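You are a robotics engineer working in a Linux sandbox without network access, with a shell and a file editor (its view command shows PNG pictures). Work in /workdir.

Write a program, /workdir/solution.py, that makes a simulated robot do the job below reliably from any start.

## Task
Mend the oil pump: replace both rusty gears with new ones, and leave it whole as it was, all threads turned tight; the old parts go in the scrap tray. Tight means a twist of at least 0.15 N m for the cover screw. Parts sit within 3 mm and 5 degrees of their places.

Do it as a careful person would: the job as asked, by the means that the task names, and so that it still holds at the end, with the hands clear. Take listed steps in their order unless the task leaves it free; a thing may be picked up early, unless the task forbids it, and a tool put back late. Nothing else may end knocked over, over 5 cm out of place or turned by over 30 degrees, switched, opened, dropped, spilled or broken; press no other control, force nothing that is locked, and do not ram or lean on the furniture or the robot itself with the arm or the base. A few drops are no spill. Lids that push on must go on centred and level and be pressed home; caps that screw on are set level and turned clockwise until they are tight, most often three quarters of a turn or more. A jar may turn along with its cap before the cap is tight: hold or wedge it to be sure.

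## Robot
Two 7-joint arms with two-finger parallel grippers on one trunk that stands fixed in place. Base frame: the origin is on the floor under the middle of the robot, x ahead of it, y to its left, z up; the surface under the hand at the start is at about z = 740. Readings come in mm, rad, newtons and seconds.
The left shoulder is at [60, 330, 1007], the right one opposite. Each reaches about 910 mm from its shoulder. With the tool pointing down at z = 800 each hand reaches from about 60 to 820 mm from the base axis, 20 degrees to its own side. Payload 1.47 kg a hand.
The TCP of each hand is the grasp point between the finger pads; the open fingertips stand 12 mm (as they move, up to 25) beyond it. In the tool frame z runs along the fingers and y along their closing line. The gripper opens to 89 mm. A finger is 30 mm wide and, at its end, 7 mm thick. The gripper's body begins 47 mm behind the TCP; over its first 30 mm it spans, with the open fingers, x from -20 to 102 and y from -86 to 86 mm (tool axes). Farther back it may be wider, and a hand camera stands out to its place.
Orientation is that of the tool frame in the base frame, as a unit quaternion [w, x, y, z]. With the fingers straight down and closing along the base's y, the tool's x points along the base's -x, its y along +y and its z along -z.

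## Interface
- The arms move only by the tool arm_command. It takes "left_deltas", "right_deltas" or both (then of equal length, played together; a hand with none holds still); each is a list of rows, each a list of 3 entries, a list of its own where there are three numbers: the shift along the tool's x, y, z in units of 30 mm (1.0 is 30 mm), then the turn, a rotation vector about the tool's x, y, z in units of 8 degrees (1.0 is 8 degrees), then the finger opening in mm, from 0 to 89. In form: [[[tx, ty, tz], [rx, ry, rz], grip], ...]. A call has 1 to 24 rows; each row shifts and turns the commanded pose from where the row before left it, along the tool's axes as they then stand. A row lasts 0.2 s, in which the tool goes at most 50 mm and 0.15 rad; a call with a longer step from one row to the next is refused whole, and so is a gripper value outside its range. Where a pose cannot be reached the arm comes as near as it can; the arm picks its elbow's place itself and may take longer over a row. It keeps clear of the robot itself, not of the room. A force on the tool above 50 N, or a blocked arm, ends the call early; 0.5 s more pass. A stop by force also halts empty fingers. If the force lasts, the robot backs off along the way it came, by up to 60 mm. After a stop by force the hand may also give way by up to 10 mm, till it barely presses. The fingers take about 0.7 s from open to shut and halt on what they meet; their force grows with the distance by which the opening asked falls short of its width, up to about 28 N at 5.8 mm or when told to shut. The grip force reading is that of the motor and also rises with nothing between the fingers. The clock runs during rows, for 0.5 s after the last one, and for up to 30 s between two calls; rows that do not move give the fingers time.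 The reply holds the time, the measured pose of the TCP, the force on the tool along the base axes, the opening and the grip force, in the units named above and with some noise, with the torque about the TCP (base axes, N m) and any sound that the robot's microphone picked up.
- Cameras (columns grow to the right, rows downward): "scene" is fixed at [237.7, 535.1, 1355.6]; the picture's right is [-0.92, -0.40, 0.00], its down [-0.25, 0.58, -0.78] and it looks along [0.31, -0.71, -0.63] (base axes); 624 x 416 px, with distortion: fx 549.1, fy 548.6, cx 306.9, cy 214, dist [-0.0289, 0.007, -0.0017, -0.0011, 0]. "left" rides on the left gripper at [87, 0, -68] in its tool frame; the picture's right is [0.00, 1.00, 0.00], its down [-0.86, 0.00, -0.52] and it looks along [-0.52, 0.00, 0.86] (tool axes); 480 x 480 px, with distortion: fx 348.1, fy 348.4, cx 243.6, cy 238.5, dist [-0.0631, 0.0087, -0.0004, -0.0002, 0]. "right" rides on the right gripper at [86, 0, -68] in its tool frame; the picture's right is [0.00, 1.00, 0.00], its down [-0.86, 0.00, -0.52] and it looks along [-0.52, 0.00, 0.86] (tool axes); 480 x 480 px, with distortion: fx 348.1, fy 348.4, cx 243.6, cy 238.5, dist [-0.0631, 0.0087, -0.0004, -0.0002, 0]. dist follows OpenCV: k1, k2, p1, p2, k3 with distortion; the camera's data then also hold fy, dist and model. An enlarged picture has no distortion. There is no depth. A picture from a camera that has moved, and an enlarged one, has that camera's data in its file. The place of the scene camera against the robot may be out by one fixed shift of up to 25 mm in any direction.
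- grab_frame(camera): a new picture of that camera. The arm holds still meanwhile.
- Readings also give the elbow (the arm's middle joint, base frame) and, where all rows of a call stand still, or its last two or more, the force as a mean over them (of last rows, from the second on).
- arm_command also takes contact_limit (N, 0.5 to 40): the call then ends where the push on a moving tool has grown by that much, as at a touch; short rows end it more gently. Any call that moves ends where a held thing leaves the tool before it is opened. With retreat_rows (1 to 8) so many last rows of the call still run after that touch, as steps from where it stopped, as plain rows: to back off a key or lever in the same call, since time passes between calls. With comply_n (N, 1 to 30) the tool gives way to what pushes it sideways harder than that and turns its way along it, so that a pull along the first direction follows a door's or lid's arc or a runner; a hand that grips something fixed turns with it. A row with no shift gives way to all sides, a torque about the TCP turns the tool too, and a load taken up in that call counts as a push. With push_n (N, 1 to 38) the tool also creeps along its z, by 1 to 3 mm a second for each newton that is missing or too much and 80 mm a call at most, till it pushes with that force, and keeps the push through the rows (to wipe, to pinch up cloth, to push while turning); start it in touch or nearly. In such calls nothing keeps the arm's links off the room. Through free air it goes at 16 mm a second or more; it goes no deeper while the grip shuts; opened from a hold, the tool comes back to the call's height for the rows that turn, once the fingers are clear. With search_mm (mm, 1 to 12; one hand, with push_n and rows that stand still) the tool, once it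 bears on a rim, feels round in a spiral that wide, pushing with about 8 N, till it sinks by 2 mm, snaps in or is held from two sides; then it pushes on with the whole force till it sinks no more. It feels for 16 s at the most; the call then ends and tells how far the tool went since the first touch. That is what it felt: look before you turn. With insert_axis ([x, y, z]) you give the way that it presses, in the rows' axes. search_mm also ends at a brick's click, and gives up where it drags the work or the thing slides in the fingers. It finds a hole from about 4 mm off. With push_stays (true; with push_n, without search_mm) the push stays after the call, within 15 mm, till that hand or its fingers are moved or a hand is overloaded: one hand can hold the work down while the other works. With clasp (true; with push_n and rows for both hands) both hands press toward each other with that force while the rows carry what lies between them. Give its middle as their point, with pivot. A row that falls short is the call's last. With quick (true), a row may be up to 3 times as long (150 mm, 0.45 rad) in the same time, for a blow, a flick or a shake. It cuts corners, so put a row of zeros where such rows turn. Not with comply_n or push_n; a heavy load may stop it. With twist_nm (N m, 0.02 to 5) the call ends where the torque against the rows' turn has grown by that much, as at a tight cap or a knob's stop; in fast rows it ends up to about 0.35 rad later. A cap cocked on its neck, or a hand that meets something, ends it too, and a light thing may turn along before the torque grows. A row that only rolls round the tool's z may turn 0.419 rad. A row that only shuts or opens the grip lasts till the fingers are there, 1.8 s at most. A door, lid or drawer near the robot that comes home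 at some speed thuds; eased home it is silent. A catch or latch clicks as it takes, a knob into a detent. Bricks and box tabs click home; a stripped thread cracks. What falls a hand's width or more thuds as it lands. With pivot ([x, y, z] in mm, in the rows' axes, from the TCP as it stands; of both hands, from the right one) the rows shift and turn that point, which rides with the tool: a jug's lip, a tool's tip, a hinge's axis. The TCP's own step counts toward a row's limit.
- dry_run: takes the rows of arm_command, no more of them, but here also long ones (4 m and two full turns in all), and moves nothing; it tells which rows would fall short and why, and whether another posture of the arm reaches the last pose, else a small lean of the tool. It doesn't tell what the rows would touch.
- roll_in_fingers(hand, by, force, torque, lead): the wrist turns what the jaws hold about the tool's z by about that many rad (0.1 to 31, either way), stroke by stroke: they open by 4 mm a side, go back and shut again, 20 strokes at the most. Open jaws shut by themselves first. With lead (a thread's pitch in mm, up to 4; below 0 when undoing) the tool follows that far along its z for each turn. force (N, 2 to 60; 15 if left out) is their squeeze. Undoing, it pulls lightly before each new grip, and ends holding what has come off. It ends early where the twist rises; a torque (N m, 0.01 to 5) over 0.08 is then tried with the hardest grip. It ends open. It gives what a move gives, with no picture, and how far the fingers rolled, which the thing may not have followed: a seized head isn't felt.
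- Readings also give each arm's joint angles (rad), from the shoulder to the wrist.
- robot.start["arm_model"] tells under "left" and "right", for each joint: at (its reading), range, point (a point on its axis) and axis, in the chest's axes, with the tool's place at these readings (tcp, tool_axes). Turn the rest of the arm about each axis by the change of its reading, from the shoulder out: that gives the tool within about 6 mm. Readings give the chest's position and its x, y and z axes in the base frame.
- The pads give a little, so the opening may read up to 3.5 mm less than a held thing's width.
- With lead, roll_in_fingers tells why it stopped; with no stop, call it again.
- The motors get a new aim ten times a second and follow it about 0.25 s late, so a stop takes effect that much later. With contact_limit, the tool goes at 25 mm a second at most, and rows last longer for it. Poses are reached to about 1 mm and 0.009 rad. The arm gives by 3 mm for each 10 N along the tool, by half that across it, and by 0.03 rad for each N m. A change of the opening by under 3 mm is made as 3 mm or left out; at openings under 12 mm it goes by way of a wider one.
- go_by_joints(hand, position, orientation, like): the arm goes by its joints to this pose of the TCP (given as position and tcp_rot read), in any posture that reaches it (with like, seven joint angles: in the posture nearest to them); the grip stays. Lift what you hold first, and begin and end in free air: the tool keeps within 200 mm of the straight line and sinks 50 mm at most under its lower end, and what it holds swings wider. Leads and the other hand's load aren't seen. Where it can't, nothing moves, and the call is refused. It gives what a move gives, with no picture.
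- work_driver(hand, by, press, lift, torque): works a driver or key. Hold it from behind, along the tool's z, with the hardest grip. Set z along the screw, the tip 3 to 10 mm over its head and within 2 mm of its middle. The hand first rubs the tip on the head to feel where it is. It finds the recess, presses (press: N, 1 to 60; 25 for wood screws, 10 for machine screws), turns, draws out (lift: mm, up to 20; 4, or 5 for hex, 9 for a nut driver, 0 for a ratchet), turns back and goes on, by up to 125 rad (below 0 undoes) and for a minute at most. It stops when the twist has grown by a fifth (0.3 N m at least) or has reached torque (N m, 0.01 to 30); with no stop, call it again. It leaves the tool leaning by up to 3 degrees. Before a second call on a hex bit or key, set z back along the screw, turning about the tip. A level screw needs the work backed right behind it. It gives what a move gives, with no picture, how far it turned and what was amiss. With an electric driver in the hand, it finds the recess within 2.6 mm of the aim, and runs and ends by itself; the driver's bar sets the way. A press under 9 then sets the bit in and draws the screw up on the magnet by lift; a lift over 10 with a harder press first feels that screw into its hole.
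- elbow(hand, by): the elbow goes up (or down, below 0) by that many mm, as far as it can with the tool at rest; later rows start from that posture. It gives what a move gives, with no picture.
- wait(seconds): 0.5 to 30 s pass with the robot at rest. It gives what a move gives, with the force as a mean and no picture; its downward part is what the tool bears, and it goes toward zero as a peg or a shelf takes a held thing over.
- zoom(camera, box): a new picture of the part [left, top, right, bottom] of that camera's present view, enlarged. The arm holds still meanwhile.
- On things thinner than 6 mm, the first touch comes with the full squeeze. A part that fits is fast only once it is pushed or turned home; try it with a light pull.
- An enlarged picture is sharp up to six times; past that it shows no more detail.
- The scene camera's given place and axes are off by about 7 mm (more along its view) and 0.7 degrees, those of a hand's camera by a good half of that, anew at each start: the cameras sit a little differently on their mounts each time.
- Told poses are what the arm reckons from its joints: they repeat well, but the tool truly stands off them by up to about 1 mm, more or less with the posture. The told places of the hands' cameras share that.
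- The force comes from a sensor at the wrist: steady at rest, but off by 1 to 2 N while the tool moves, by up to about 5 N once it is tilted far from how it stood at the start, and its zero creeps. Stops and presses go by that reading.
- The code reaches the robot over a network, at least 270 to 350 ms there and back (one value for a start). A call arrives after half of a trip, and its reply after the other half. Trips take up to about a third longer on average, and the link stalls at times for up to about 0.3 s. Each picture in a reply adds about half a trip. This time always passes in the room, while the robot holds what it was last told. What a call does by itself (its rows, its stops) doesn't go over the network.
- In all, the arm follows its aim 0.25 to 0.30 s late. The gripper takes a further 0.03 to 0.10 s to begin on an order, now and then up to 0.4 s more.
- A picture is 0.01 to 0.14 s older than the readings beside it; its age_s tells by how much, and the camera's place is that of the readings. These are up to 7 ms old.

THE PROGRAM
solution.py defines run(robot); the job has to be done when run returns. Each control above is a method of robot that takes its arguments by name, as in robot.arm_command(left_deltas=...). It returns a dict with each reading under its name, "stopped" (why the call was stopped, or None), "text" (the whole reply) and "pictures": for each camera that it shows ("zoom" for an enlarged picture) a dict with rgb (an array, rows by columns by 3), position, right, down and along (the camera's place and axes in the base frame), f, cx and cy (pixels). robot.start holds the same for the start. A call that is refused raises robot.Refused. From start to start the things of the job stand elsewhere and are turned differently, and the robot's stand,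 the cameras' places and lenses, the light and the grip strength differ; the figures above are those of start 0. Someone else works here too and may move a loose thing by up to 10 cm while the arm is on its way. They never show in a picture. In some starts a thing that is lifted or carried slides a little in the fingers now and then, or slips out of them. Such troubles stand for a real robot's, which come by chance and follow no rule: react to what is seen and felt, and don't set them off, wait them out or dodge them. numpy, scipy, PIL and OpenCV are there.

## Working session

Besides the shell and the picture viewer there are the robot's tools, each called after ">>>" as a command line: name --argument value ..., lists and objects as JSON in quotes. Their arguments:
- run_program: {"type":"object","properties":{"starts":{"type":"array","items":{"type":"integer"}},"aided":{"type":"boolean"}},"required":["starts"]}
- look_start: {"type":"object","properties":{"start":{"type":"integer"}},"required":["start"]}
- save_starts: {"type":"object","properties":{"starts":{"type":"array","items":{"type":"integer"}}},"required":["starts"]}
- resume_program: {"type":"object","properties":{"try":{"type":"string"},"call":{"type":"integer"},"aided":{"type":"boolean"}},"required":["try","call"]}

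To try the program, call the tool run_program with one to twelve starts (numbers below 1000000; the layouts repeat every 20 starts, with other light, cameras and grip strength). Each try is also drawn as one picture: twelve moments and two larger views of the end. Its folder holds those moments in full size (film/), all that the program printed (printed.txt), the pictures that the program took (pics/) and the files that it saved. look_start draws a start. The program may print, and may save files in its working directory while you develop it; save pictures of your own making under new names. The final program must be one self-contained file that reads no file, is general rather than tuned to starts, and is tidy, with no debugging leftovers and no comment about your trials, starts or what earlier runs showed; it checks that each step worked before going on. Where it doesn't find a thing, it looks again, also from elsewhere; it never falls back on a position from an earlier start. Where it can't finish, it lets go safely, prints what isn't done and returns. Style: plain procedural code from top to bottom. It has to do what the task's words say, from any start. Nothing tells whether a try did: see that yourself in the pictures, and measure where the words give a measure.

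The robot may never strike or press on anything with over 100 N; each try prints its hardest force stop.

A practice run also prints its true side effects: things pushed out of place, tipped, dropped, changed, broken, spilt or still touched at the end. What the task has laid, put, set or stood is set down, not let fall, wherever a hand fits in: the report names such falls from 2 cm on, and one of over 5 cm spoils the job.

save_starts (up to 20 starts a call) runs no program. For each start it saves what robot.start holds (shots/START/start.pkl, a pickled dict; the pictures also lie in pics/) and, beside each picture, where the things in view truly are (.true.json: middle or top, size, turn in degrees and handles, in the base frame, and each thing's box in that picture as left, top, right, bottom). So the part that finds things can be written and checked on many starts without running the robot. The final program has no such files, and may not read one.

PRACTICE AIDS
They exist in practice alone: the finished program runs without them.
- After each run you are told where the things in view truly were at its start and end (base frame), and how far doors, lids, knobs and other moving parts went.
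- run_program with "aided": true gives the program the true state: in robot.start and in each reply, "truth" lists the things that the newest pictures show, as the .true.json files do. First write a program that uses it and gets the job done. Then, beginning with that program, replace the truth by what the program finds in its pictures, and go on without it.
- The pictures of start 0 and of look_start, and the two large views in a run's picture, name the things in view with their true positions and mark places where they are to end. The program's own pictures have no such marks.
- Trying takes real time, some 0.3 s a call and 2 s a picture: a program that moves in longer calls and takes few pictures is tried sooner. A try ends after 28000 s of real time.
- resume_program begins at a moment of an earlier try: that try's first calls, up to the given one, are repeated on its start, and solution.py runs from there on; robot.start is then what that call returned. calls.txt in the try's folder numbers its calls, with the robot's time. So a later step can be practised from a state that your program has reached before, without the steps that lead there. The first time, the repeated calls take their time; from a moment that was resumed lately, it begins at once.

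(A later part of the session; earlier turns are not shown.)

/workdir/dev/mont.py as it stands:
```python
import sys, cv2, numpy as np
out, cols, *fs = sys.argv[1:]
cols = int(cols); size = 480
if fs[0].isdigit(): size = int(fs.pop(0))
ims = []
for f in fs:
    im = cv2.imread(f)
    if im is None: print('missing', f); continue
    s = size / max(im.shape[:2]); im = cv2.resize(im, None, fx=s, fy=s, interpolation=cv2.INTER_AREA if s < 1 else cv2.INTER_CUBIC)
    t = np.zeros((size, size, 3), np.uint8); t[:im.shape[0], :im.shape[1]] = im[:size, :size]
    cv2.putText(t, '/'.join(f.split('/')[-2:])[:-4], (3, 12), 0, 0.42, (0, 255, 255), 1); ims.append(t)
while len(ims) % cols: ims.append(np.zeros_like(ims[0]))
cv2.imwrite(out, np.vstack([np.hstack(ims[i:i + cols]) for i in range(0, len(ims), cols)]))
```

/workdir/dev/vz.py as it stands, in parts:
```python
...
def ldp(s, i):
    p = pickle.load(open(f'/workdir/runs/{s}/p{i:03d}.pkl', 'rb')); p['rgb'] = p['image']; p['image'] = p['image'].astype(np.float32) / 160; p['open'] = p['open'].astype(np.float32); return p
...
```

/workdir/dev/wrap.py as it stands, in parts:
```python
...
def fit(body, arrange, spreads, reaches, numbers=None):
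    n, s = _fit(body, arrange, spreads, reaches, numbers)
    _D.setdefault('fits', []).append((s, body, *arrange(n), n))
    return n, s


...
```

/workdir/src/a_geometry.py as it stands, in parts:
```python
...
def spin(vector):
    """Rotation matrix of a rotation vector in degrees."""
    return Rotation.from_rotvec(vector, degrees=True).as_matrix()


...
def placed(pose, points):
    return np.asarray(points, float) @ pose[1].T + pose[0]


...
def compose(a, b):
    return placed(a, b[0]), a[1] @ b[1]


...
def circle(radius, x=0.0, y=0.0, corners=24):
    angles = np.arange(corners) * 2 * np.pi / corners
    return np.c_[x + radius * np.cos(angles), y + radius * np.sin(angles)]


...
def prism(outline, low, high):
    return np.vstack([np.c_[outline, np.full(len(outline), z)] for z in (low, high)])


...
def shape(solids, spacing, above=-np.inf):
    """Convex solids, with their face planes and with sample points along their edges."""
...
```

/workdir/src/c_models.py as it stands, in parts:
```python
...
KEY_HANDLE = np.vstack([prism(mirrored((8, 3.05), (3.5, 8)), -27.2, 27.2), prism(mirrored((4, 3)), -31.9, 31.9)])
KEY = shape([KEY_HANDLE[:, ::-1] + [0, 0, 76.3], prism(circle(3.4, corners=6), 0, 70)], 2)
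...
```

```bash
cd /workdir && cut -c1-200 runs/018_start12/printed.txt | head -48
```

```text
 128.9 #66    measure_hold  KEY pic [118, 119] share 0.68 [497.9, 125.6, 849.4] yaw -144.9 tilt 0.4 n [1.57, 0.77, -0.71, -0.63, 0.25, 0.11]  0.1s
 128.9 #66         truth [('hex key', [500.0, 126.0, 891.0], -145.0, 0), ('cover screw', [500.0, 124.0, 806.0], -90.0, 0)]
 128.9 #66    measure_pump  PUMP_COVERED pic [118] share 0.71 [499.3, 80.4, 739.8] yaw -90.0 tilt 0.0 n   0.1s
 128.9 #66         truth [('wear plate', [500.0, 80.0, 799.0], -90.0, 0), ('pump cover', [500.0, 80.0, 817.0], -90.0, 0)]
 128.9 #66    sight_screw  HEAD pic [119] share 0.90 [499.3, 124.9, 826.3] yaw 0.0 tilt 0.0 n   14.0s
 128.9 #66         truth [('cover screw', [500.0, 124.0, 806.0], -90.0, 0), ('pump cover', [500.0, 80.0, 817.0], -90.0, 0)]
 128.9 #66 rise {-1: np.float64(-0.3118273992856757), 1: 0} goal [500.7 125.9 888.7] roll 85.24209300706568
 134.6 #69 try (0, 0, 0) off [ 0.6 -0.1  5.8] F [ 0.1 -0.1  0. ] True
 140.7 #70    STOP stopped in row 1 (left hand): it sank and bears again, or is held from two sides; the commanded pose is now the measured one
 140.7 #70     search [-1.8 -1.1  0.6] F [0.2 0.1 0.4] stopped in row 1 (left hand): it sank and bears again, or is held from two sides; the commanded pose is now the measured one ['the left tool went
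 142.0 #71     after [-1.8 -1.1  0.6] F [0.  0.3 0.2]
 143.3 #72     up10 [-1.9 -1.1 10.8] F [-0.1  0.  -0.6]
 147.1 #75 try (0, 0, 0) off [ 0.6 -0.3  5.7] F [0.  0.2 0.2] True
 164.6 #76     search [-1.9 -2.5  0.5] F [2.9 0.  4. ] None ['the left tool went since the first touch: [-2.5, -1.7, -5.2]']
 165.9 #77     after [-2.  -2.5  0.5] F [2.8 0.3 5. ]
 167.1 #78     up10 [-4.5 -2.6  6.2] F [ 0.6  0.4 -0.5]
 170.9 #81 try (0.5, 0, 0) off [0.7 0.  5.2] F [0.2 0.  0.2] True
 188.4 #82     search [-1.1  0.3 -0.1] F [0.9 0.4 8.4] None ['the left tool went since the first touch: [-2.7, 0.6, -5.2]']
 189.7 #83     after [-1.1  0.3 -0.1] F [1.  0.4 8.4]
 191.0 #84     up10 [-3.6  0.5  4.9] F [ 0.9 -0.5  2.1]
 194.8 #87 try (-0.5, 0, 0) off [-0.3  0.1  5. ] F [ 0.6 -0.3  0. ] True
 212.3 #88     search [-2.  -1.  -0.4] F [0.  0.6 8.7] None ['the left tool went since the first touch: [-2.5, -0.6, -5.2]']
 213.6 #89     after [-2.1 -1.  -0.4] F [0.4 0.6 8.5]
 214.9 #90     up10 [-5.1  0.1  4.6] F [0.5 0.5 1.1]
 218.7 #93 try (0, 0.5, 0) off [ 0.1 -0.2  4.5] F [ 0.1 -0.1  0.6] True
 236.1 #94     search [-2.2 -3.  -0.9] F [3.6 1.  4.9] None ['the left tool went since the first touch: [-2.7, -2.3, -5.4]']
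 237.4 #95     after [-2.3 -2.9 -0.9] F [2.5 1.3 8.5]
 238.7 #96     up10 [-4.5 -2.9  4.8] F [ 0.2 -0.1 -0.2]
 242.5 #99 try (0, -0.5, 0) off [ 0.1 -0.4  3.8] F [ 0.3 -0.1  0.3] True
 256.8 #100    STOP stopped in row 1 (left hand): it sank and bears again, or is held from two sides; the commanded pose is now the measured one
 256.8 #100     search [-1.8 -0.8 -1.2] F [0.3 0.1 0.3] stopped in row 1 (left hand): it sank and bears again, or is held from two sides; the commanded pose is now the measured one ['the left tool wen
 258.1 #101     after [-1.8 -0.8 -1.2] F [0.2 0.3 0. ]
 259.4 #102     up10 [-2.1 -0.6  8.9] F [ 0.1  0.  -0.3]
 263.4 #105 try (1, 0, 0) off [1.2 0.  3.8] F [0.4 0.  0.3] True
 280.8 #106     search [2.1 0.  3.2] F [-4.3 -2.5  8.9] None ['the left tool went since the first touch: [0.2, 0.3, -0.4]']
 282.1 #107     after [2.3 0.  3.2] F [-4.3 -2.6  8.7]
 283.4 #108     up10 [2.7 3.9 7. ] F [ 0.2 -0.1 -0.3]
 287.5 #111 try (-1, 0, 0) off [-0.5  0.1 -1.7] F [-0.4 -0.1  2.8] False
 291.6 #114 try (0, 1, 0) off [-0.4  0.1  2.2] F [-0.3 -0.5  0.4] True
 309.0 #115     search [ 0.7 -0.3 -2.1] F [0.  3.  8.3] None ['the left tool went since the first touch: [0.7, -0.5, -4.1]']
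 310.3 #116     after [ 0.7 -0.3 -2.1] F [-0.1  2.8  8.2]
 311.6 #117     up10 [-2.  -1.6  3.1] F [ 0.2  0.  -0.5]
 315.6 #120 try (0, -1, 0) off [-0.4 -0.2  1.3] F [ 0.4  1.1 -1. ] True
 319.5 #123 try (1.2, 1.2, 0) off [0.8 0.9 2.7] F [ 0.2 -0.1  0.3] True
 337.0 #124     search [-0.5  0.1 -2.7] F [ 1.9 -0.3  6.8] None ['the left tool went since the first touch: [-2.1, -0.6, -5.3]']
 338.3 #125     after [-0.5  0.1 -2.7] F [1.7 0.  7. ]
 339.6 #126     up10 [-2.4  0.7  2.2] F [0.5 0.  0.3]
 343.6 #129 try (0, 0, 6) off [ 0.6 -0.3  2. ] F [ 0.2 -0.1  0.2] True
```

```bash
cd /workdir && ls runs/018_start12/ | head -30; python3 dev/mont.py /tmp/m.png 2 720 runs/018_start12/f118_KEY* runs/018_start12/f119_KEY* runs/018_start12/f118_PUMP* runs/018_start12/f119_HEAD*; grep -E '#6[2-9] ' runs/018_start12/moves.txt | cut -c1-200; grep -A1 camera_error runs/017_start12/printed.txt | cut -c1-250
```

```text
calls.txt
ck_end.pkl
f118_KEY_67.jpg
f118_PUMP_COVERED_71.jpg
f119_HEAD_90.jpg
f119_KEY_67.jpg
f120_KEY_62.jpg
f120_PUMP_COVERED_69.jpg
f121_HEAD_90.jpg
f121_KEY_62.jpg
film
film.png
moves.txt
p118.pkl
p119.pkl
p120.pkl
p121.pkl
pics
printed.txt
solution.py
 124.0 #62 left wait rows 0 {'seconds': 0.5} p [351.9, -40.2, 850.1] roll 103.4 lean 0.1 F [0.1, -0.1, -0.7] T [0.0, 0.01, 0.01] w 15.6 gf 28 |  | 
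 127.6 #63 left arm_ rows 12  p [499.5, 125.8, 917.3] roll 60.1 lean 0.4 F [-0.1, -0.2, -0.7] T [0.02, -0.02, 0.01] w 15.6 gf 28 |  | 
 128.9 #64 left wait rows 0 {'seconds': 0.5} p [499.3, 125.8, 917.4] roll 60.2 lean 0.4 F [0.0, -0.1, -0.7] T [0.01, 0.0, 0.01] w 15.6 gf 28 |  | 
 131.9 #67 left arm_ rows 4  p [500.2, 125.7, 902.4] roll 85.4 lean 0.2 F [0.1, -0.2, -0.4] T [0.03, 0.01, 0.01] w 15.6 gf 28 |  | 
 133.0 #68 left arm_ rows 1  p [501.2, 125.3, 897.4] roll 85.3 lean 0.3 F [0.1, 0.2, 0.1] T [-0.03, 0.03, 0.01] w 15.6 gf 28 |  | 
 134.6 #69 left arm_ rows 5 {'contact_limit': 4} p [501.3, 125.8, 894.5] roll 85.2 lean 0.3 F [0.1, -0.1, 0.0] T [0.01, -0.01, 0.01] w 15.6 gf 28 | stopped in row 4 (left hand): the force on the tool 
  34.3 #15    camera_error  PUMP_SHUT pic [1, 2, 3, 4] share 0.70 [500.4, 80.4, 740.0] yaw -90.3 tilt 0.0 n [0.56, -6.99, -0.86, -2.1, -1.8, 5.67, 0.09, -0.61, 0.52]  0.5s
  34.3 #15         truth [('wear plate', [500.0, 80.0, 799.0], -90.0, 0), ('pump cover', [500.0, 80.0, 817.0], -90.0, 0)]
--
  70.8 #35    camera_error  PUMP_SHUT pic [7, 8, 9, 10] share 0.75 [499.5, 80.5, 740.0] yaw -90.0 tilt 0.0 n [-0.95, 0.18, 0.28, 1.68, 0.38, 2.98, -0.24, -0.09, -0.11]  0.6s
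  70.8 #35         truth [('wear plate', [500.0, 80.0, 799.0], -90.0, 0), ('pump cover', [500.0, 80.0, 817.0], -90.0, 0)]
```

View /tmp/m.png

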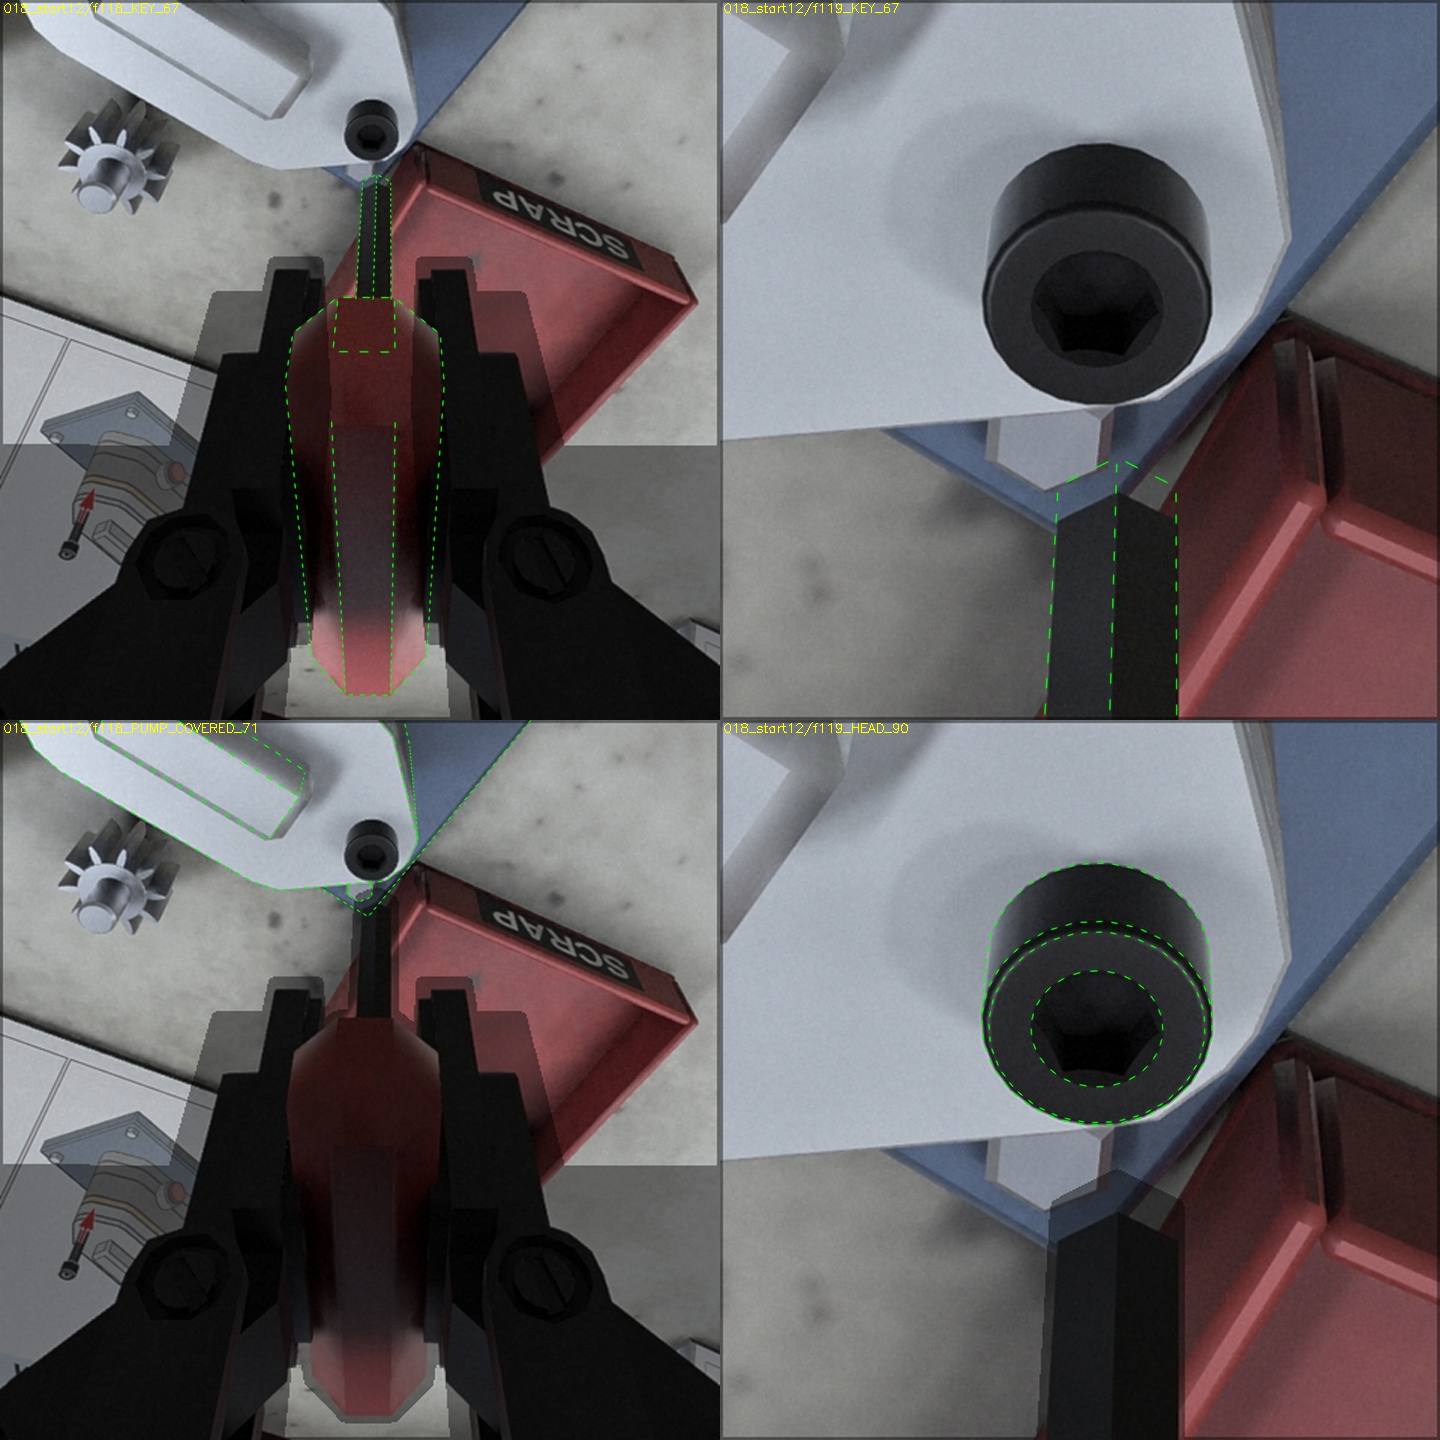

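```bash
cd /workdir && ls runs; cut -c1-420 runs/009_start0/printed.txt | tail -32; cat dev/e9.py
```

```text
002_start0
003_start0
004_start0
005_start0
006_start0
007_start0
008_start0
009_start0
010_start11
010_start13
010_start15
010_start18
010_start2
010_start4
010_start5
010_start6
011_start0
011_start1
011_start2
012_start0
013_start0
014_start20
014_start21
014_start22
014_start23
015_start24
015_start25
015_start26
015_start27
015_start28
015_start29
015_start30
015_start31
015_start32
015_start33
015_start35
015_start38
016_start22
017_start1
017_start12
017_start16
017_start18
018_start12
 t 111.6 p [499.5, -26.0, 912.9] rv [0.1, -0.1, 3.0] F [-0.4, 0.4, -0.4] T [-0.06, -0.06, 0.0] w 16.0 gf 27.8 stop 
   >> turned: -8.063
dict_keys(['stopped', 'text', 'time_s', 'left_position', 'left_tcp_rot', 'left_ft_force', 'left_wrist_torque', 'left_width', 'left_gripper_force', 'left_joint angles', 'left_elbow', 'right_position', 'right_tcp_rot', 'right_ft_force', 'right_wrist_torque', 'right_width', 'right_gripper_force', 'right_joint angles', 'right_elbow', 'chest position', 'chest axes', 'turned', 'truth', 'pictures'])
   truth [('cover screw', [500.0, -25.0, 808.0], 34.0, 0), ('cover screw', [500.0, -114.0, 806.0], -102.0, 0), ('hex key', [499.0, -26.0, 871.0], 3.0, 0)]
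 t 165.0 p [499.8, -25.3, 910.8] rv [0.2, -0.2, 12.5] F [-0.4, 0.3, -0.1] T [-0.06, -0.12, -0.01] w 16.0 gf 28.0 stop 
   >> turned: -14.975
dict_keys(['stopped', 'text', 'time_s', 'left_position', 'left_tcp_rot', 'left_ft_force', 'left_wrist_torque', 'left_width', 'left_gripper_force', 'left_joint angles', 'left_elbow', 'right_position', 'right_tcp_rot', 'right_ft_force', 'right_wrist_torque', 'right_width', 'right_gripper_force', 'right_joint angles', 'right_elbow', 'chest position', 'chest axes', 'turned', 'truth', 'pictures'])
   truth [('cover screw', [500.0, -26.0, 811.0], 164.0, 0), ('cover screw', [500.0, -114.0, 806.0], -102.0, 0), ('hex key', [500.0, -26.0, 869.0], 13.0, 1)]
 t 213.9 p [498.8, -25.1, 918.8] rv [-0.3, 0.0, 30.1] F [-0.9, 0.1, -0.2] T [-0.01, -0.14, 0.0] w 16.0 gf 27.9 stop 
   >> turned: -13.038
dict_keys(['stopped', 'text', 'time_s', 'left_position', 'left_tcp_rot', 'left_ft_force', 'left_wrist_torque', 'left_width', 'left_gripper_force', 'left_joint angles', 'left_elbow', 'right_position', 'right_tcp_rot', 'right_ft_force', 'right_wrist_torque', 'right_width', 'right_gripper_force', 'right_joint angles', 'right_elbow', 'chest position', 'chest axes', 'turned', 'truth', 'pictures'])
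   truth [('cover screw', [500.0, -26.0, 813.0], -176.0, 0), ('cover screw', [500.0, -114.0, 806.0], -102.0, 0), ('hex key', [499.0, -26.0, 877.0], 30.0, 0)]
 t 252.2 p [499.1, -26.0, 919.1] rv [0.0, 0.0, 25.3] F [-0.8, 0.2, -0.1] T [-0.03, -0.14, -0.01] w 16.0 gf 28.2 stop it comes no further out
   >> turned: -9.529 | stopped: it comes no further out
dict_keys(['stopped', 'text', 'time_s', 'left_position', 'left_tcp_rot', 'left_ft_force', 'left_wrist_torque', 'left_width', 'left_gripper_force', 'left_joint angles', 'left_elbow', 'right_position', 'right_tcp_rot', 'right_ft_force', 'right_wrist_torque', 'right_width', 'right_gripper_force', 'right_joint angles', 'right_elbow', 'chest position', 'chest axes', 'turned', 'truth', 'pictures'])
   truth [('cover screw', [500.0, -26.0, 814.0], -5.0, 0), ('cover screw', [500.0, -114.0, 806.0], -102.0, 0), ('hex key', [499.0, -26.0, 877.0], 25.0, 0)]
def run(robot):
    init(robot); t0 = time.time(); print('start', time.strftime('%X'))
    def T(tag): print(tag, round(time.time() - t0, 1), S['r']['time_s'])
    move([400, 200, 1090], down(0), h='left'); T('mv')
    r = call('grab_frame', camera='left'); save('sl', r['pictures']['left'], r, 'left'); T('pic')
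    move([400, -200, 1090], down(0)); T('mv')
    pic = shot('sr'); T('pic')
    P = np.array(truth('pump cover')[0]['centre'])
    R = down(0, -20)
    move([P[0] - 130, P[1] - 30, 1000], R); T('mv'); r = call('grab_frame', camera='right'); save('card', r['pictures']['right'], r)
    print([t for t in r['truth'] if t['name'] == 'leaflet'])
    for i, t in enumerate(truth('new gear')):
        Q = np.array(t['centre']); R = down(0, 0)
        move(look_pose(Q, 290, R), R); T('mv')
        pic = shot('g%d' % i); zoom_at('gz%d' % i, pic, Q, 45); T('pics')
    print('end', time.strftime('%X'))
```

```bash
cd /workdir && grep -v dict_keys runs/009_start0/printed.txt | cut -c1-220 | head -22; grep -v dict_keys runs/011_start0/printed.txt | cut -c1-170 | head -70; cat dev/e10.py
```

```text
 t 111.6 p [499.5, -26.0, 912.9] rv [0.1, -0.1, 3.0] F [-0.4, 0.4, -0.4] T [-0.06, -0.06, 0.0] w 16.0 gf 27.8 stop 
   >> turned: -8.063
   truth [('cover screw', [500.0, -25.0, 808.0], 34.0, 0), ('cover screw', [500.0, -114.0, 806.0], -102.0, 0), ('hex key', [499.0, -26.0, 871.0], 3.0, 0)]
 t 165.0 p [499.8, -25.3, 910.8] rv [0.2, -0.2, 12.5] F [-0.4, 0.3, -0.1] T [-0.06, -0.12, -0.01] w 16.0 gf 28.0 stop 
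   >> turned: -14.975
   truth [('cover screw', [500.0, -26.0, 811.0], 164.0, 0), ('cover screw', [500.0, -114.0, 806.0], -102.0, 0), ('hex key', [500.0, -26.0, 869.0], 13.0, 1)]
 t 213.9 p [498.8, -25.1, 918.8] rv [-0.3, 0.0, 30.1] F [-0.9, 0.1, -0.2] T [-0.01, -0.14, 0.0] w 16.0 gf 27.9 stop 
   >> turned: -13.038
   truth [('cover screw', [500.0, -26.0, 813.0], -176.0, 0), ('cover screw', [500.0, -114.0, 806.0], -102.0, 0), ('hex key', [499.0, -26.0, 877.0], 30.0, 0)]
 t 252.2 p [499.1, -26.0, 919.1] rv [0.0, 0.0, 25.3] F [-0.8, 0.2, -0.1] T [-0.03, -0.14, -0.01] w 16.0 gf 28.2 stop it comes no further out
   >> turned: -9.529 | stopped: it comes no further out
   truth [('cover screw', [500.0, -26.0, 814.0], -5.0, 0), ('cover screw', [500.0, -114.0, 806.0], -102.0, 0), ('hex key', [499.0, -26.0, 877.0], 25.0, 0)]
   truth k0 [('screw', [500.0, -26.0, 806.0], -90.0, 0), ('screw', [500.0, -114.0, 806.0], -90.0, 0), ('x key', [363.0, -157.0, 788.0], -116.0, 0)]
key t 12.8 p [362.5, -156.8, 815.0] rv [-0.0, -0.1, -116.2] F [0.0, 0.1, 0.1] T [0.0, -0.01, 0.01] w 15.6 gf 27.6 stop 
   truth k1 [('screw', [500.0, -26.0, 806.0], -90.0, 0), ('screw', [500.0, -114.0, 806.0], -90.0, 0), ('x key', [363.0, -157.0, 883.0], -116.0, 0)]
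   truth over-114 [('screw', [500.0, -26.0, 806.0], -90.0, 0), ('screw', [500.0, -114.0, 806.0], -90.0, 0), ('x key', [500.0, -115.0, 871.0], 120.0, 0)]
seat t 23.2 p [499.8, -113.9, 890.3] rv [0.0, -0.1, 120.2] F [-0.4, 0.3, 0.5] T [-0.01, -0.02, 0.0] w 15.6 gf 27.5 stop stopped in row 7 (right hand): the force on the to
depth 4.7000000000000455
stroke t 28.8 p [499.7, -113.7, 891.1] rv [0.1, -0.3, 120.2] F [-0.1, 1.3, -0.2] T [0.03, -0.05, 0.0] w 15.6 gf 27.6 stop 
stroke t 34.5 p [499.8, -113.8, 891.9] rv [0.3, -0.1, 120.1] F [-1.4, 0.5, 0.6] T [0.01, 0.05, 0.0] w 15.6 gf 28.6 stop 
stroke t 40.1 p [499.6, -114.0, 892.8] rv [0.1, -0.3, 120.0] F [-0.2, 0.3, 0.3] T [0.0, -0.03, 0.0] w 15.6 gf 28.1 stop 
   truth u-114_2 [('screw', [500.0, -26.0, 806.0], -90.0, 0), ('screw', [500.0, -114.0, 809.0], -93.0, 0), ('x key', [500.0, -115.0, 866.0], 120.0, 0)]
stroke t 46.4 p [500.0, -114.0, 893.6] rv [0.1, -0.1, 120.0] F [-0.5, 0.2, 0.7] T [0.01, -0.04, 0.0] w 15.6 gf 27.8 stop 
stroke t 52.0 p [499.9, -113.6, 894.3] rv [0.1, 0.0, 120.1] F [-1.0, 0.2, 0.4] T [-0.02, 0.02, 0.0] w 15.6 gf 27.7 stop 
stroke t 57.9 p [500.0, -113.6, 895.3] rv [0.1, 0.0, 120.1] F [-0.2, 0.4, 0.8] T [-0.04, -0.07, 0.0] w 15.6 gf 27.9 stop 
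stroke t 63.6 p [499.8, -114.0, 895.8] rv [0.1, -0.3, 120.1] F [-0.4, 0.4, 0.9] T [-0.03, -0.04, 0.0] w 15.6 gf 28.0 stop 
stroke t 69.2 p [500.0, -114.0, 897.0] rv [0.1, -0.1, 120.2] F [-0.6, 0.4, 1.5] T [-0.02, -0.04, 0.01] w 15.6 gf 27.9 stop 
stroke t 74.9 p [500.0, -113.9, 897.7] rv [0.1, -0.1, 120.1] F [-1.1, 0.3, 1.0] T [-0.03, -0.03, -0.01] w 15.6 gf 28.1 stop 
stroke t 80.6 p [500.2, -113.8, 897.8] rv [0.3, 0.1, 120.3] F [-0.3, 0.4, 0.0] T [-0.05, -0.06, 0.0] w 15.6 gf 27.6 stop 
stroke t 86.2 p [500.4, -114.0, 898.1] rv [0.1, -0.3, 119.9] F [-0.3, 0.3, -0.3] T [-0.04, -0.05, 0.0] w 15.6 gf 28.3 stop 
   truth u-114_10 [('screw', [500.0, -26.0, 806.0], -90.0, 0), ('screw', [500.0, -115.0, 814.0], 30.0, 0), ('x key', [500.0, -115.0, 871.0], 120.0, 0)]
real 197.90435886383057
   truth over-26 [('screw', [500.0, -26.0, 806.0], -90.0, 0), ('screw', [500.0, -115.0, 814.0], 30.0, 0), ('x key', [500.0, -27.0, 870.0], 120.0, 0)]
seat t 94.4 p [499.7, -25.2, 890.2] rv [0.3, -0.3, 120.0] F [-0.7, 1.2, 0.8] T [0.03, -0.05, 0.0] w 15.6 gf 28.1 stop stopped in row 7 (right hand): the force on the tool
depth 4.7999999999999545
stroke t 100.1 p [499.9, -25.1, 891.7] rv [0.4, -0.4, 120.3] F [-0.7, 1.9, 0.8] T [0.06, -0.06, -0.01] w 15.6 gf 27.8 stop 
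stroke t 105.8 p [499.9, -25.2, 892.2] rv [0.4, -0.4, 120.3] F [0.1, 2.4, 1.1] T [0.1, -0.07, -0.01] w 15.6 gf 27.4 stop 
stroke t 111.4 p [499.7, -25.4, 892.9] rv [0.0, -0.6, 120.4] F [-0.3, 2.9, 0.6] T [0.12, -0.07, -0.01] w 15.6 gf 27.7 stop 
   truth u-26_2 [('screw', [500.0, -26.0, 809.0], -93.0, 0), ('screw', [500.0, -115.0, 814.0], 30.0, 0), ('x key', [500.0, -26.0, 866.0], 120.0, 0)]
stroke t 117.6 p [500.1, -25.1, 893.8] rv [0.3, -0.1, 120.3] F [-1.9, 2.0, 1.0] T [0.09, 0.02, -0.01] w 15.6 gf 27.7 stop 
stroke t 123.3 p [499.8, -25.2, 894.6] rv [0.1, 0.0, 120.1] F [-1.9, 1.7, 1.6] T [0.04, -0.01, 0.0] w 15.6 gf 27.4 stop 
stroke t 129.0 p [500.1, -25.1, 895.3] rv [0.3, -0.1, 120.0] F [-1.2, 1.3, 1.2] T [-0.01, -0.03, -0.02] w 15.6 gf 28.2 stop 
stroke t 134.6 p [499.8, -25.3, 896.3] rv [0.1, -0.3, 120.4] F [-1.5, 1.5, 0.9] T [0.05, -0.01, -0.01] w 15.6 gf 27.9 stop 
stroke t 140.2 p [500.0, -25.2, 897.4] rv [0.1, -0.1, 120.4] F [-0.8, 1.6, 1.1] T [0.04, -0.05, -0.01] w 15.6 gf 28.2 stop 
stroke t 145.9 p [500.2, -25.6, 898.3] rv [0.3, -0.1, 120.3] F [-0.9, 1.7, 0.9] T [0.05, -0.07, -0.01] w 15.6 gf 27.5 stop 
stroke t 151.6 p [500.4, -25.9, 897.9] rv [0.1, -0.3, 120.3] F [-1.1, 0.1, 2.5] T [-0.08, -0.04, 0.0] w 15.6 gf 27.8 stop 
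stroke t 157.2 p [500.3, -25.8, 897.9] rv [0.1, -0.3, 120.0] F [-0.5, 0.2, 0.8] T [-0.07, -0.08, -0.01] w 15.6 gf 27.6 stop 
   truth u-26_10 [('screw', [500.0, -26.0, 814.0], 30.0, 0), ('screw', [500.0, -115.0, 814.0], 30.0, 0), ('x key', [500.0, -26.0, 871.0], 120.0, 0)]
real 358.7305781841278
 t 166.0 p [362.4, -157.5, 853.0] rv [-0.1, -0.1, -116.1] F [-0.6, 0.3, -0.2] T [-0.05, -0.09, 0.0] w 15.6 gf 27.7 stop 
key in t 168.8 p [362.9, -156.8, 815.2] rv [-0.1, -0.1, -116.1] F [-0.6, 0.3, 0.9] T [-0.04, -0.1, -0.01] w 15.6 gf 28.0 stop stopped in row 1 (right hand): the force on 
   truth k2 [('screw', [500.0, -26.0, 814.0], 30.0, 0), ('screw', [500.0, -115.0, 814.0], 30.0, 0), ('x key', [363.0, -157.0, 788.0], -116.0, 0)]
real 385.14457511901855
def undo(h, P, tipz):
    az = azim(h, P)
    y0 = fit_yaw(h, P, 0, 60, near=(az - 290 if h == 'right' else az + 50))
    goto(h, [P[0], P[1], 840 + tipz], S['yaw' + h]); goto(h, [P[0], P[1], 840 + tipz], y0)
    goto(h, [P[0], P[1], 829 + tipz], y0)
    hshot(h, 'over%d' % P[1], [P[0], P[1], 826], 40)
    r = move([P[0], P[1], 816 + tipz], h=h, contact_limit=5, step=2); st('seat', h)
    r = play(turn_rows(-0.1, 0) * 3, h, push_n=6, search_mm=2) if pose(h)[0][2] > 823.5 + tipz else None
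    if r: st('search', h); note(r)
    z = pose(h)[0][2]; print('depth', 826 + tipz - z)
    rise = 0
    for i in range(11):
        dz = min(8, rise + 0.833) - rise; rise += dz
        play(zrow(-0.6, 0) + turn_rows(-240, 0, amax=24) + zrow(-8, 0) + zrow(0, 0) + turn_rows(240, 0, amax=24) + zrow(8.6 - dz, 0), h); st('stroke', h)
        if i in (2, 10): hshot(h, 'u%d_%d' % (P[1], i))
    play(zrow(-12, 0), h)
def run(robot):
    init(robot); t0 = time.time()
    S['watch'] = ('cover screw', 'hex key')
    C = np.array(truth('pump cover')[0]['centre']); h = 'left' if C[1] > 0 else 'right'; o = 'left' if h == 'right' else 'right'
    move([250, 380 * (1 if o == 'left' else -1), 1100], h=o)
    k = truth('hex key')[0]; K = np.array(k['centre']); ky = fit_yaw(h, K, k['yaw'], 180)
    goto(h, [K[0], K[1], 900], ky, g=40); hshot(h, 'k0', K, 100)
    goto(h, [K[0], K[1], 815], ky, contact_limit=4); grip(0, h); st('key', h)
    goto(h, [K[0], K[1], 910], ky); hshot(h, 'k1', [K[0], K[1], 841], 40)
    for s in (-1, 1):
        undo(h, [C[0], C[1] + 44 * s], 69); print('real', time.time() - t0)
    goto(h, pose(h)[0], ky); goto(h, [K[0], K[1], 910], ky); goto(h, [K[0], K[1], 853], ky); st('', h)
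    goto(h, [K[0], K[1], 812], ky, contact_limit=4); st('key in', h); grip(40, h); goto(h, [K[0], K[1], 900], ky); hshot(h, 'k2')
    print('real', time.time() - t0)
```

```bash
cd /workdir && cat > /tmp/h4.py <<'E'
exec(open('/workdir/dev/vz.py').read())
sel=[('018_start12',118),('018_start12',120)]+[(f'017_start{s}',i) for s,ii in ((1,(31,33,35)),(12,(18,20,22,24)),(16,(18,20,22,24,32)),(18,(34,36,38,40,42))) for i in ii]
for s,i in sel:
    w=ldp(s,i); p=ldp(s,i+1); hold=w['hold']
    def slid(n): return hold[0]+n[:3], spin(n[3:])@hold[1]
    ar=lambda n:(compose(w['tool'],slid(n)),[w,p])
    n0,s0=fit(KEY,ar,(2,.7,5,.5,2,1),(4,2.5,1.5,.8,.5))
    t=time.time()
    rs=[fit(KEY,ar,(2,.7,5,.5,2,1),(2,1.2,.8,.5),np.array([x,0,z,0,0,0.])) for x in (-1.5,0,1.5) for z in (-2.5,0,2.5,5)]
    rs.sort(key=lambda r:-r[1])
    def d(n):
        h=slid(n); return '%s top %s'%(np.round(h[0],1),np.round(placed(h,[0,0,76.3]),1))
    print(s,i,'old %.2f'%s0,d(n0),'| new %.2f'%rs[0][1],d(rs[0][0]),[round(float(r[1]),2) for r in rs[1:6]],'%.1fs'%(time.time()-t))
E
python3 /tmp/h4.py
```

```text
018_start12 118 old 0.68 [ 1.6  0.8 68. ] top [ 1.   0.  -8.3] | new 0.68 [ 1.6  0.8 68. ] top [ 1.  -0.  -8.3] [0.68, 0.68, 0.68, 0.68, 0.63] 0.6s
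018_start12 120 old 0.62 [ 0.5  0.6 65.9] top [  4.2  -0.2 -10.3] | new 0.71 [ 1.1  0.5 65. ] top [ -0.2  -0.1 -11.2] [0.71, 0.68, 0.65, 0.64, 0.56] 0.6s
017_start1 31 old 0.86 [-0.2 -0.7 69.1] top [ 0.4 -0.1 -7.2] | new 0.86 [-0.2 -0.7 69.1] top [ 0.4 -0.1 -7.2] [0.86, 0.86, 0.86, 0.82, 0.82] 0.6s
017_start1 33 old 0.79 [-0.3 -0.1 71.9] top [ 0.3 -0.2 -4.4] | new 0.79 [-0.3 -0.1 71.9] top [ 0.3 -0.2 -4.4] [0.79, 0.79, 0.79, 0.79, 0.72] 0.6s
017_start1 35 old 0.82 [-0.4 -0.  71.8] top [-0.3 -0.1 -4.5] | new 0.82 [-0.4 -0.  71.8] top [-0.3 -0.1 -4.5] [0.82, 0.82, 0.82, 0.73, 0.72] 0.6s
017_start12 18 old 0.81 [ 0.7  0.8 68.4] top [ 0.5 -0.1 -7.9] | new 0.82 [-0.8  0.7 68.9] top [-0.2 -0.1 -7.4] [0.82, 0.82, 0.82, 0.81, 0.75] 0.6s
017_start12 20 old 0.72 [-0.9  0.2 68.9] top [-0.2 -0.1 -7.4] | new 0.72 [-0.9  0.2 68.9] top [-0.2 -0.1 -7.4] [0.72, 0.72, 0.72, 0.72, 0.62] 0.6s
017_start12 22 old 0.83 [-1.   0.1 69. ] top [-0.2 -0.  -7.3] | new 0.83 [-0.9  0.1 68.9] top [-0.2 -0.  -7.4] [0.83, 0.83, 0.83, 0.83, 0.83] 0.6s
017_start12 24 old 0.82 [-1.   0.1 69. ] top [-0.3 -0.  -7.3] | new 0.82 [-1.   0.1 69. ] top [-0.3 -0.  -7.3] [0.82, 0.82, 0.82, 0.82, 0.82] 0.6s
017_start16 18 old 0.71 [-0.8 -0.  69.7] top [ 0.3 -0.  -6.6] | new 0.71 [-0.8 -0.  69.7] top [ 0.3 -0.  -6.6] [0.71, 0.71, 0.71, 0.71, 0.71] 0.6s
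017_start16 20 old 0.81 [-0.9  0.1 69.8] top [ 0.2 -0.1 -6.5] | new 0.81 [-0.9  0.1 69.8] top [ 0.2 -0.1 -6.5] [0.81, 0.81, 0.81, 0.81, 0.81] 0.6s
017_start16 22 old 0.73 [-1.2  0.2 69.9] top [-0.1 -0.1 -6.4] | new 0.73 [-1.2  0.2 69.9] top [-0.1 -0.1 -6.4] [0.73, 0.73, 0.73, 0.73, 0.73] 0.6s
017_start16 24 old 0.79 [-1.2  0.1 69.9] top [-0.1 -0.1 -6.4] | new 0.79 [-1.2  0.1 69.9] top [-0.1 -0.1 -6.4] [0.79, 0.79, 0.79, 0.79, 0.79] 0.6s
017_start16 32 old 0.73 [-1.5  0.2 69.9] top [-0.2 -0.1 -6.4] | new 0.73 [-1.5  0.2 69.9] top [-0.2 -0.1 -6.4] [0.73, 0.73, 0.73, 0.73, 0.73] 0.6s
017_start18 34 old 0.77 [ 0.9  0.1 69. ] top [ 0.6 -0.1 -7.3] | new 0.79 [-0.9  0.2 69.6] top [-0.2 -0.  -6.7] [0.78, 0.77, 0.77, 0.77, 0.77] 0.6s
017_start18 36 old 0.73 [ 0.9 -0.1 69.1] top [ 0.7 -0.  -7.2] | new 0.78 [-0.8 -0.  69.6] top [-0.2  0.  -6.7] [0.78, 0.78, 0.78, 0.78, 0.73] 0.6s
017_start18 38 old 0.74 [ 0.9 -0.1 69.1] top [ 0.6 -0.  -7.2] | new 0.78 [-0.8 -0.1 69.7] top [-0.2  0.  -6.6] [0.78, 0.78, 0.75, 0.74, 0.74] 0.6s
017_start18 40 old 0.72 [ 1.  -0.2 69.2] top [ 0.8 -0.  -7.1] | new 0.74 [-0.6 -0.2 69.7] top [-0.   0.  -6.6] [0.74, 0.72, 0.72, 0.72, 0.72] 0.6s
017_start18 42 old 0.83 [-0.4 -0.1 69.7] top [ 0.1  0.  -6.6] | new 0.83 [-0.4 -0.1 69.7] top [ 0.1  0.  -6.6] [0.83, 0.83, 0.83, 0.83, 0.83] 0.6s
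```

```bash
cd /workdir && cat > /tmp/h5.py <<'E'
exec(open('/workdir/dev/vz.py').read())
sel=[('018_start12',118),('018_start12',120)]+[(f'017_start{s}',i) for s,ii in ((1,(31,33,35)),(12,(18,20,22)),(16,(18,20,22,32)),(18,(34,36,40,42))) for i in ii]
P=[(ldp(s,i),ldp(s,i+1)) for s,i in sel]
for z0,r in ((0,3.4),(.7,3.4),(1.4,3.4),(2.1,3.4),(2.8,3.4),(1.4,3.46),(2.1,3.46)):
    K=shape([KEY_HANDLE[:, ::-1] + [0, 0, 76.3], prism(circle(r, corners=6), z0, 70)], 2)
    out=[];sh=[]
    for w,p in P:
        hold=w['hold']
        def slid(n): return hold[0]+n[:3], spin(n[3:])@hold[1]
        ar=lambda n:(compose(w['tool'],slid(n)),[w,p])
        n,s=max([fit(K,ar,(2,.7,5,.5,2,1),(2,1.2,.8,.5),np.array([x,0,z,0,0,0.])) for x in (-1.5,0,1.5) for z in (-2.5,0,2.5)],key=lambda r:r[1])
        h=slid(n); out.append([h[0][0],placed(h,[0,0,76.3])[0],h[0][2]]); sh.append(s)
    print(z0,r,'share %.3f'%np.mean(sh)); print(np.round(np.array(out).T,1))
E
python3 /tmp/h5.py
```

```text
0 3.4 share 0.772
[[ 1.6  1.1 -0.2 -0.3 -0.4 -0.8 -0.9 -0.9 -0.8 -0.9 -1.2 -1.5 -0.9 -0.8 -0.6 -0.4]
 [ 1.  -0.2  0.4  0.3 -0.3 -0.2 -0.2 -0.2  0.3  0.2 -0.1 -0.2 -0.2 -0.2 -0.   0.1]
 [68.  65.  69.1 71.9 71.8 68.9 68.9 68.9 69.7 69.8 69.9 69.9 69.6 69.6 69.7 69.7]]
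0.7 3.4 share 0.776
[[-0.3  1.6  0.2  0.1  0.1 -0.3 -0.5 -0.6 -0.4 -0.5 -0.8 -1.  -0.5 -0.4 -0.2  0.1]
 [ 0.1  0.   0.6  0.5 -0.1  0.1  0.  -0.1  0.5  0.4  0.2 -0.  -0.   0.   0.2  0.4]
 [68.7 64.9 68.9 71.7 71.6 68.7 68.8 68.8 69.5 69.6 69.7 69.8 69.5 69.5 69.5 69.5]]
1.4 3.4 share 0.777
[[ 0.2  2.   0.7  0.6  0.5  0.1 -0.  -0.1  0.1 -0.  -0.3 -0.5 -0.   0.   0.2  0.5]
 [ 0.4  0.3  0.8  0.8  0.1  0.2  0.2  0.2  0.7  0.6  0.4  0.2  0.2  0.2  0.4  0.6]
 [68.5 64.7 68.8 71.6 71.5 68.6 68.6 68.7 69.4 69.5 69.5 69.6 69.3 69.4 69.4 69.4]]
2.1 3.4 share 0.778
[[ 0.7  2.6  1.1  1.   1.   0.5  0.5  0.3  0.6  0.4  0.2 -0.   0.4  0.5  0.7  0.9]
 [ 0.6  0.5  1.   1.   0.3  0.5  0.5  0.4  0.9  0.8  0.6  0.4  0.4  0.5  0.6  0.8]
 [68.3 64.5 68.7 71.4 71.3 68.5 68.5 68.6 69.2 69.3 69.4 69.4 69.2 69.2 69.3 69.2]]
2.8 3.4 share 0.777
[[ 1.3  3.1  1.6  1.5  1.4  0.9  0.9  0.7  1.   0.9  0.8  0.5  0.8  0.9  1.2  1.4]
 [ 0.9  0.8  1.2  1.2  0.5  0.7  0.7  0.6  1.1  1.   1.   0.7  0.6  0.7  0.8  1. ]
 [68.1 64.3 68.6 71.3 71.1 68.3 68.3 68.4 69.  69.2 69.1 69.2 69.1 69.1 69.1 69.1]]
1.4 3.46 share 0.776
[[ 0.1  1.9  0.6  0.5  0.4 -0.  -0.1 -0.2 -0.  -0.1 -0.4 -0.6 -0.1 -0.1  0.2  0.4]
 [ 0.3  0.2  0.7  0.7  0.1  0.2  0.2  0.1  0.6  0.5  0.3  0.2  0.1  0.2  0.3  0.5]
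 [68.5 64.8 68.9 71.6 71.5 68.6 68.7 68.7 69.4 69.5 69.6 69.6 69.4 69.4 69.4 69.4]]
2.1 3.46 share 0.777
[[ 0.6  2.5  1.   0.9  0.9  0.4  0.4  0.2  0.5  0.3  0.1 -0.1  0.3  0.4  0.6  0.9]
 [ 0.6  0.5  0.9  0.9  0.3  0.4  0.4  0.3  0.9  0.8  0.6  0.4  0.3  0.4  0.5  0.8]
 [68.3 64.5 68.7 71.4 71.3 68.5 68.5 68.6 69.2 69.4 69.4 69.5 69.2 69.3 69.3 69.3]]
```

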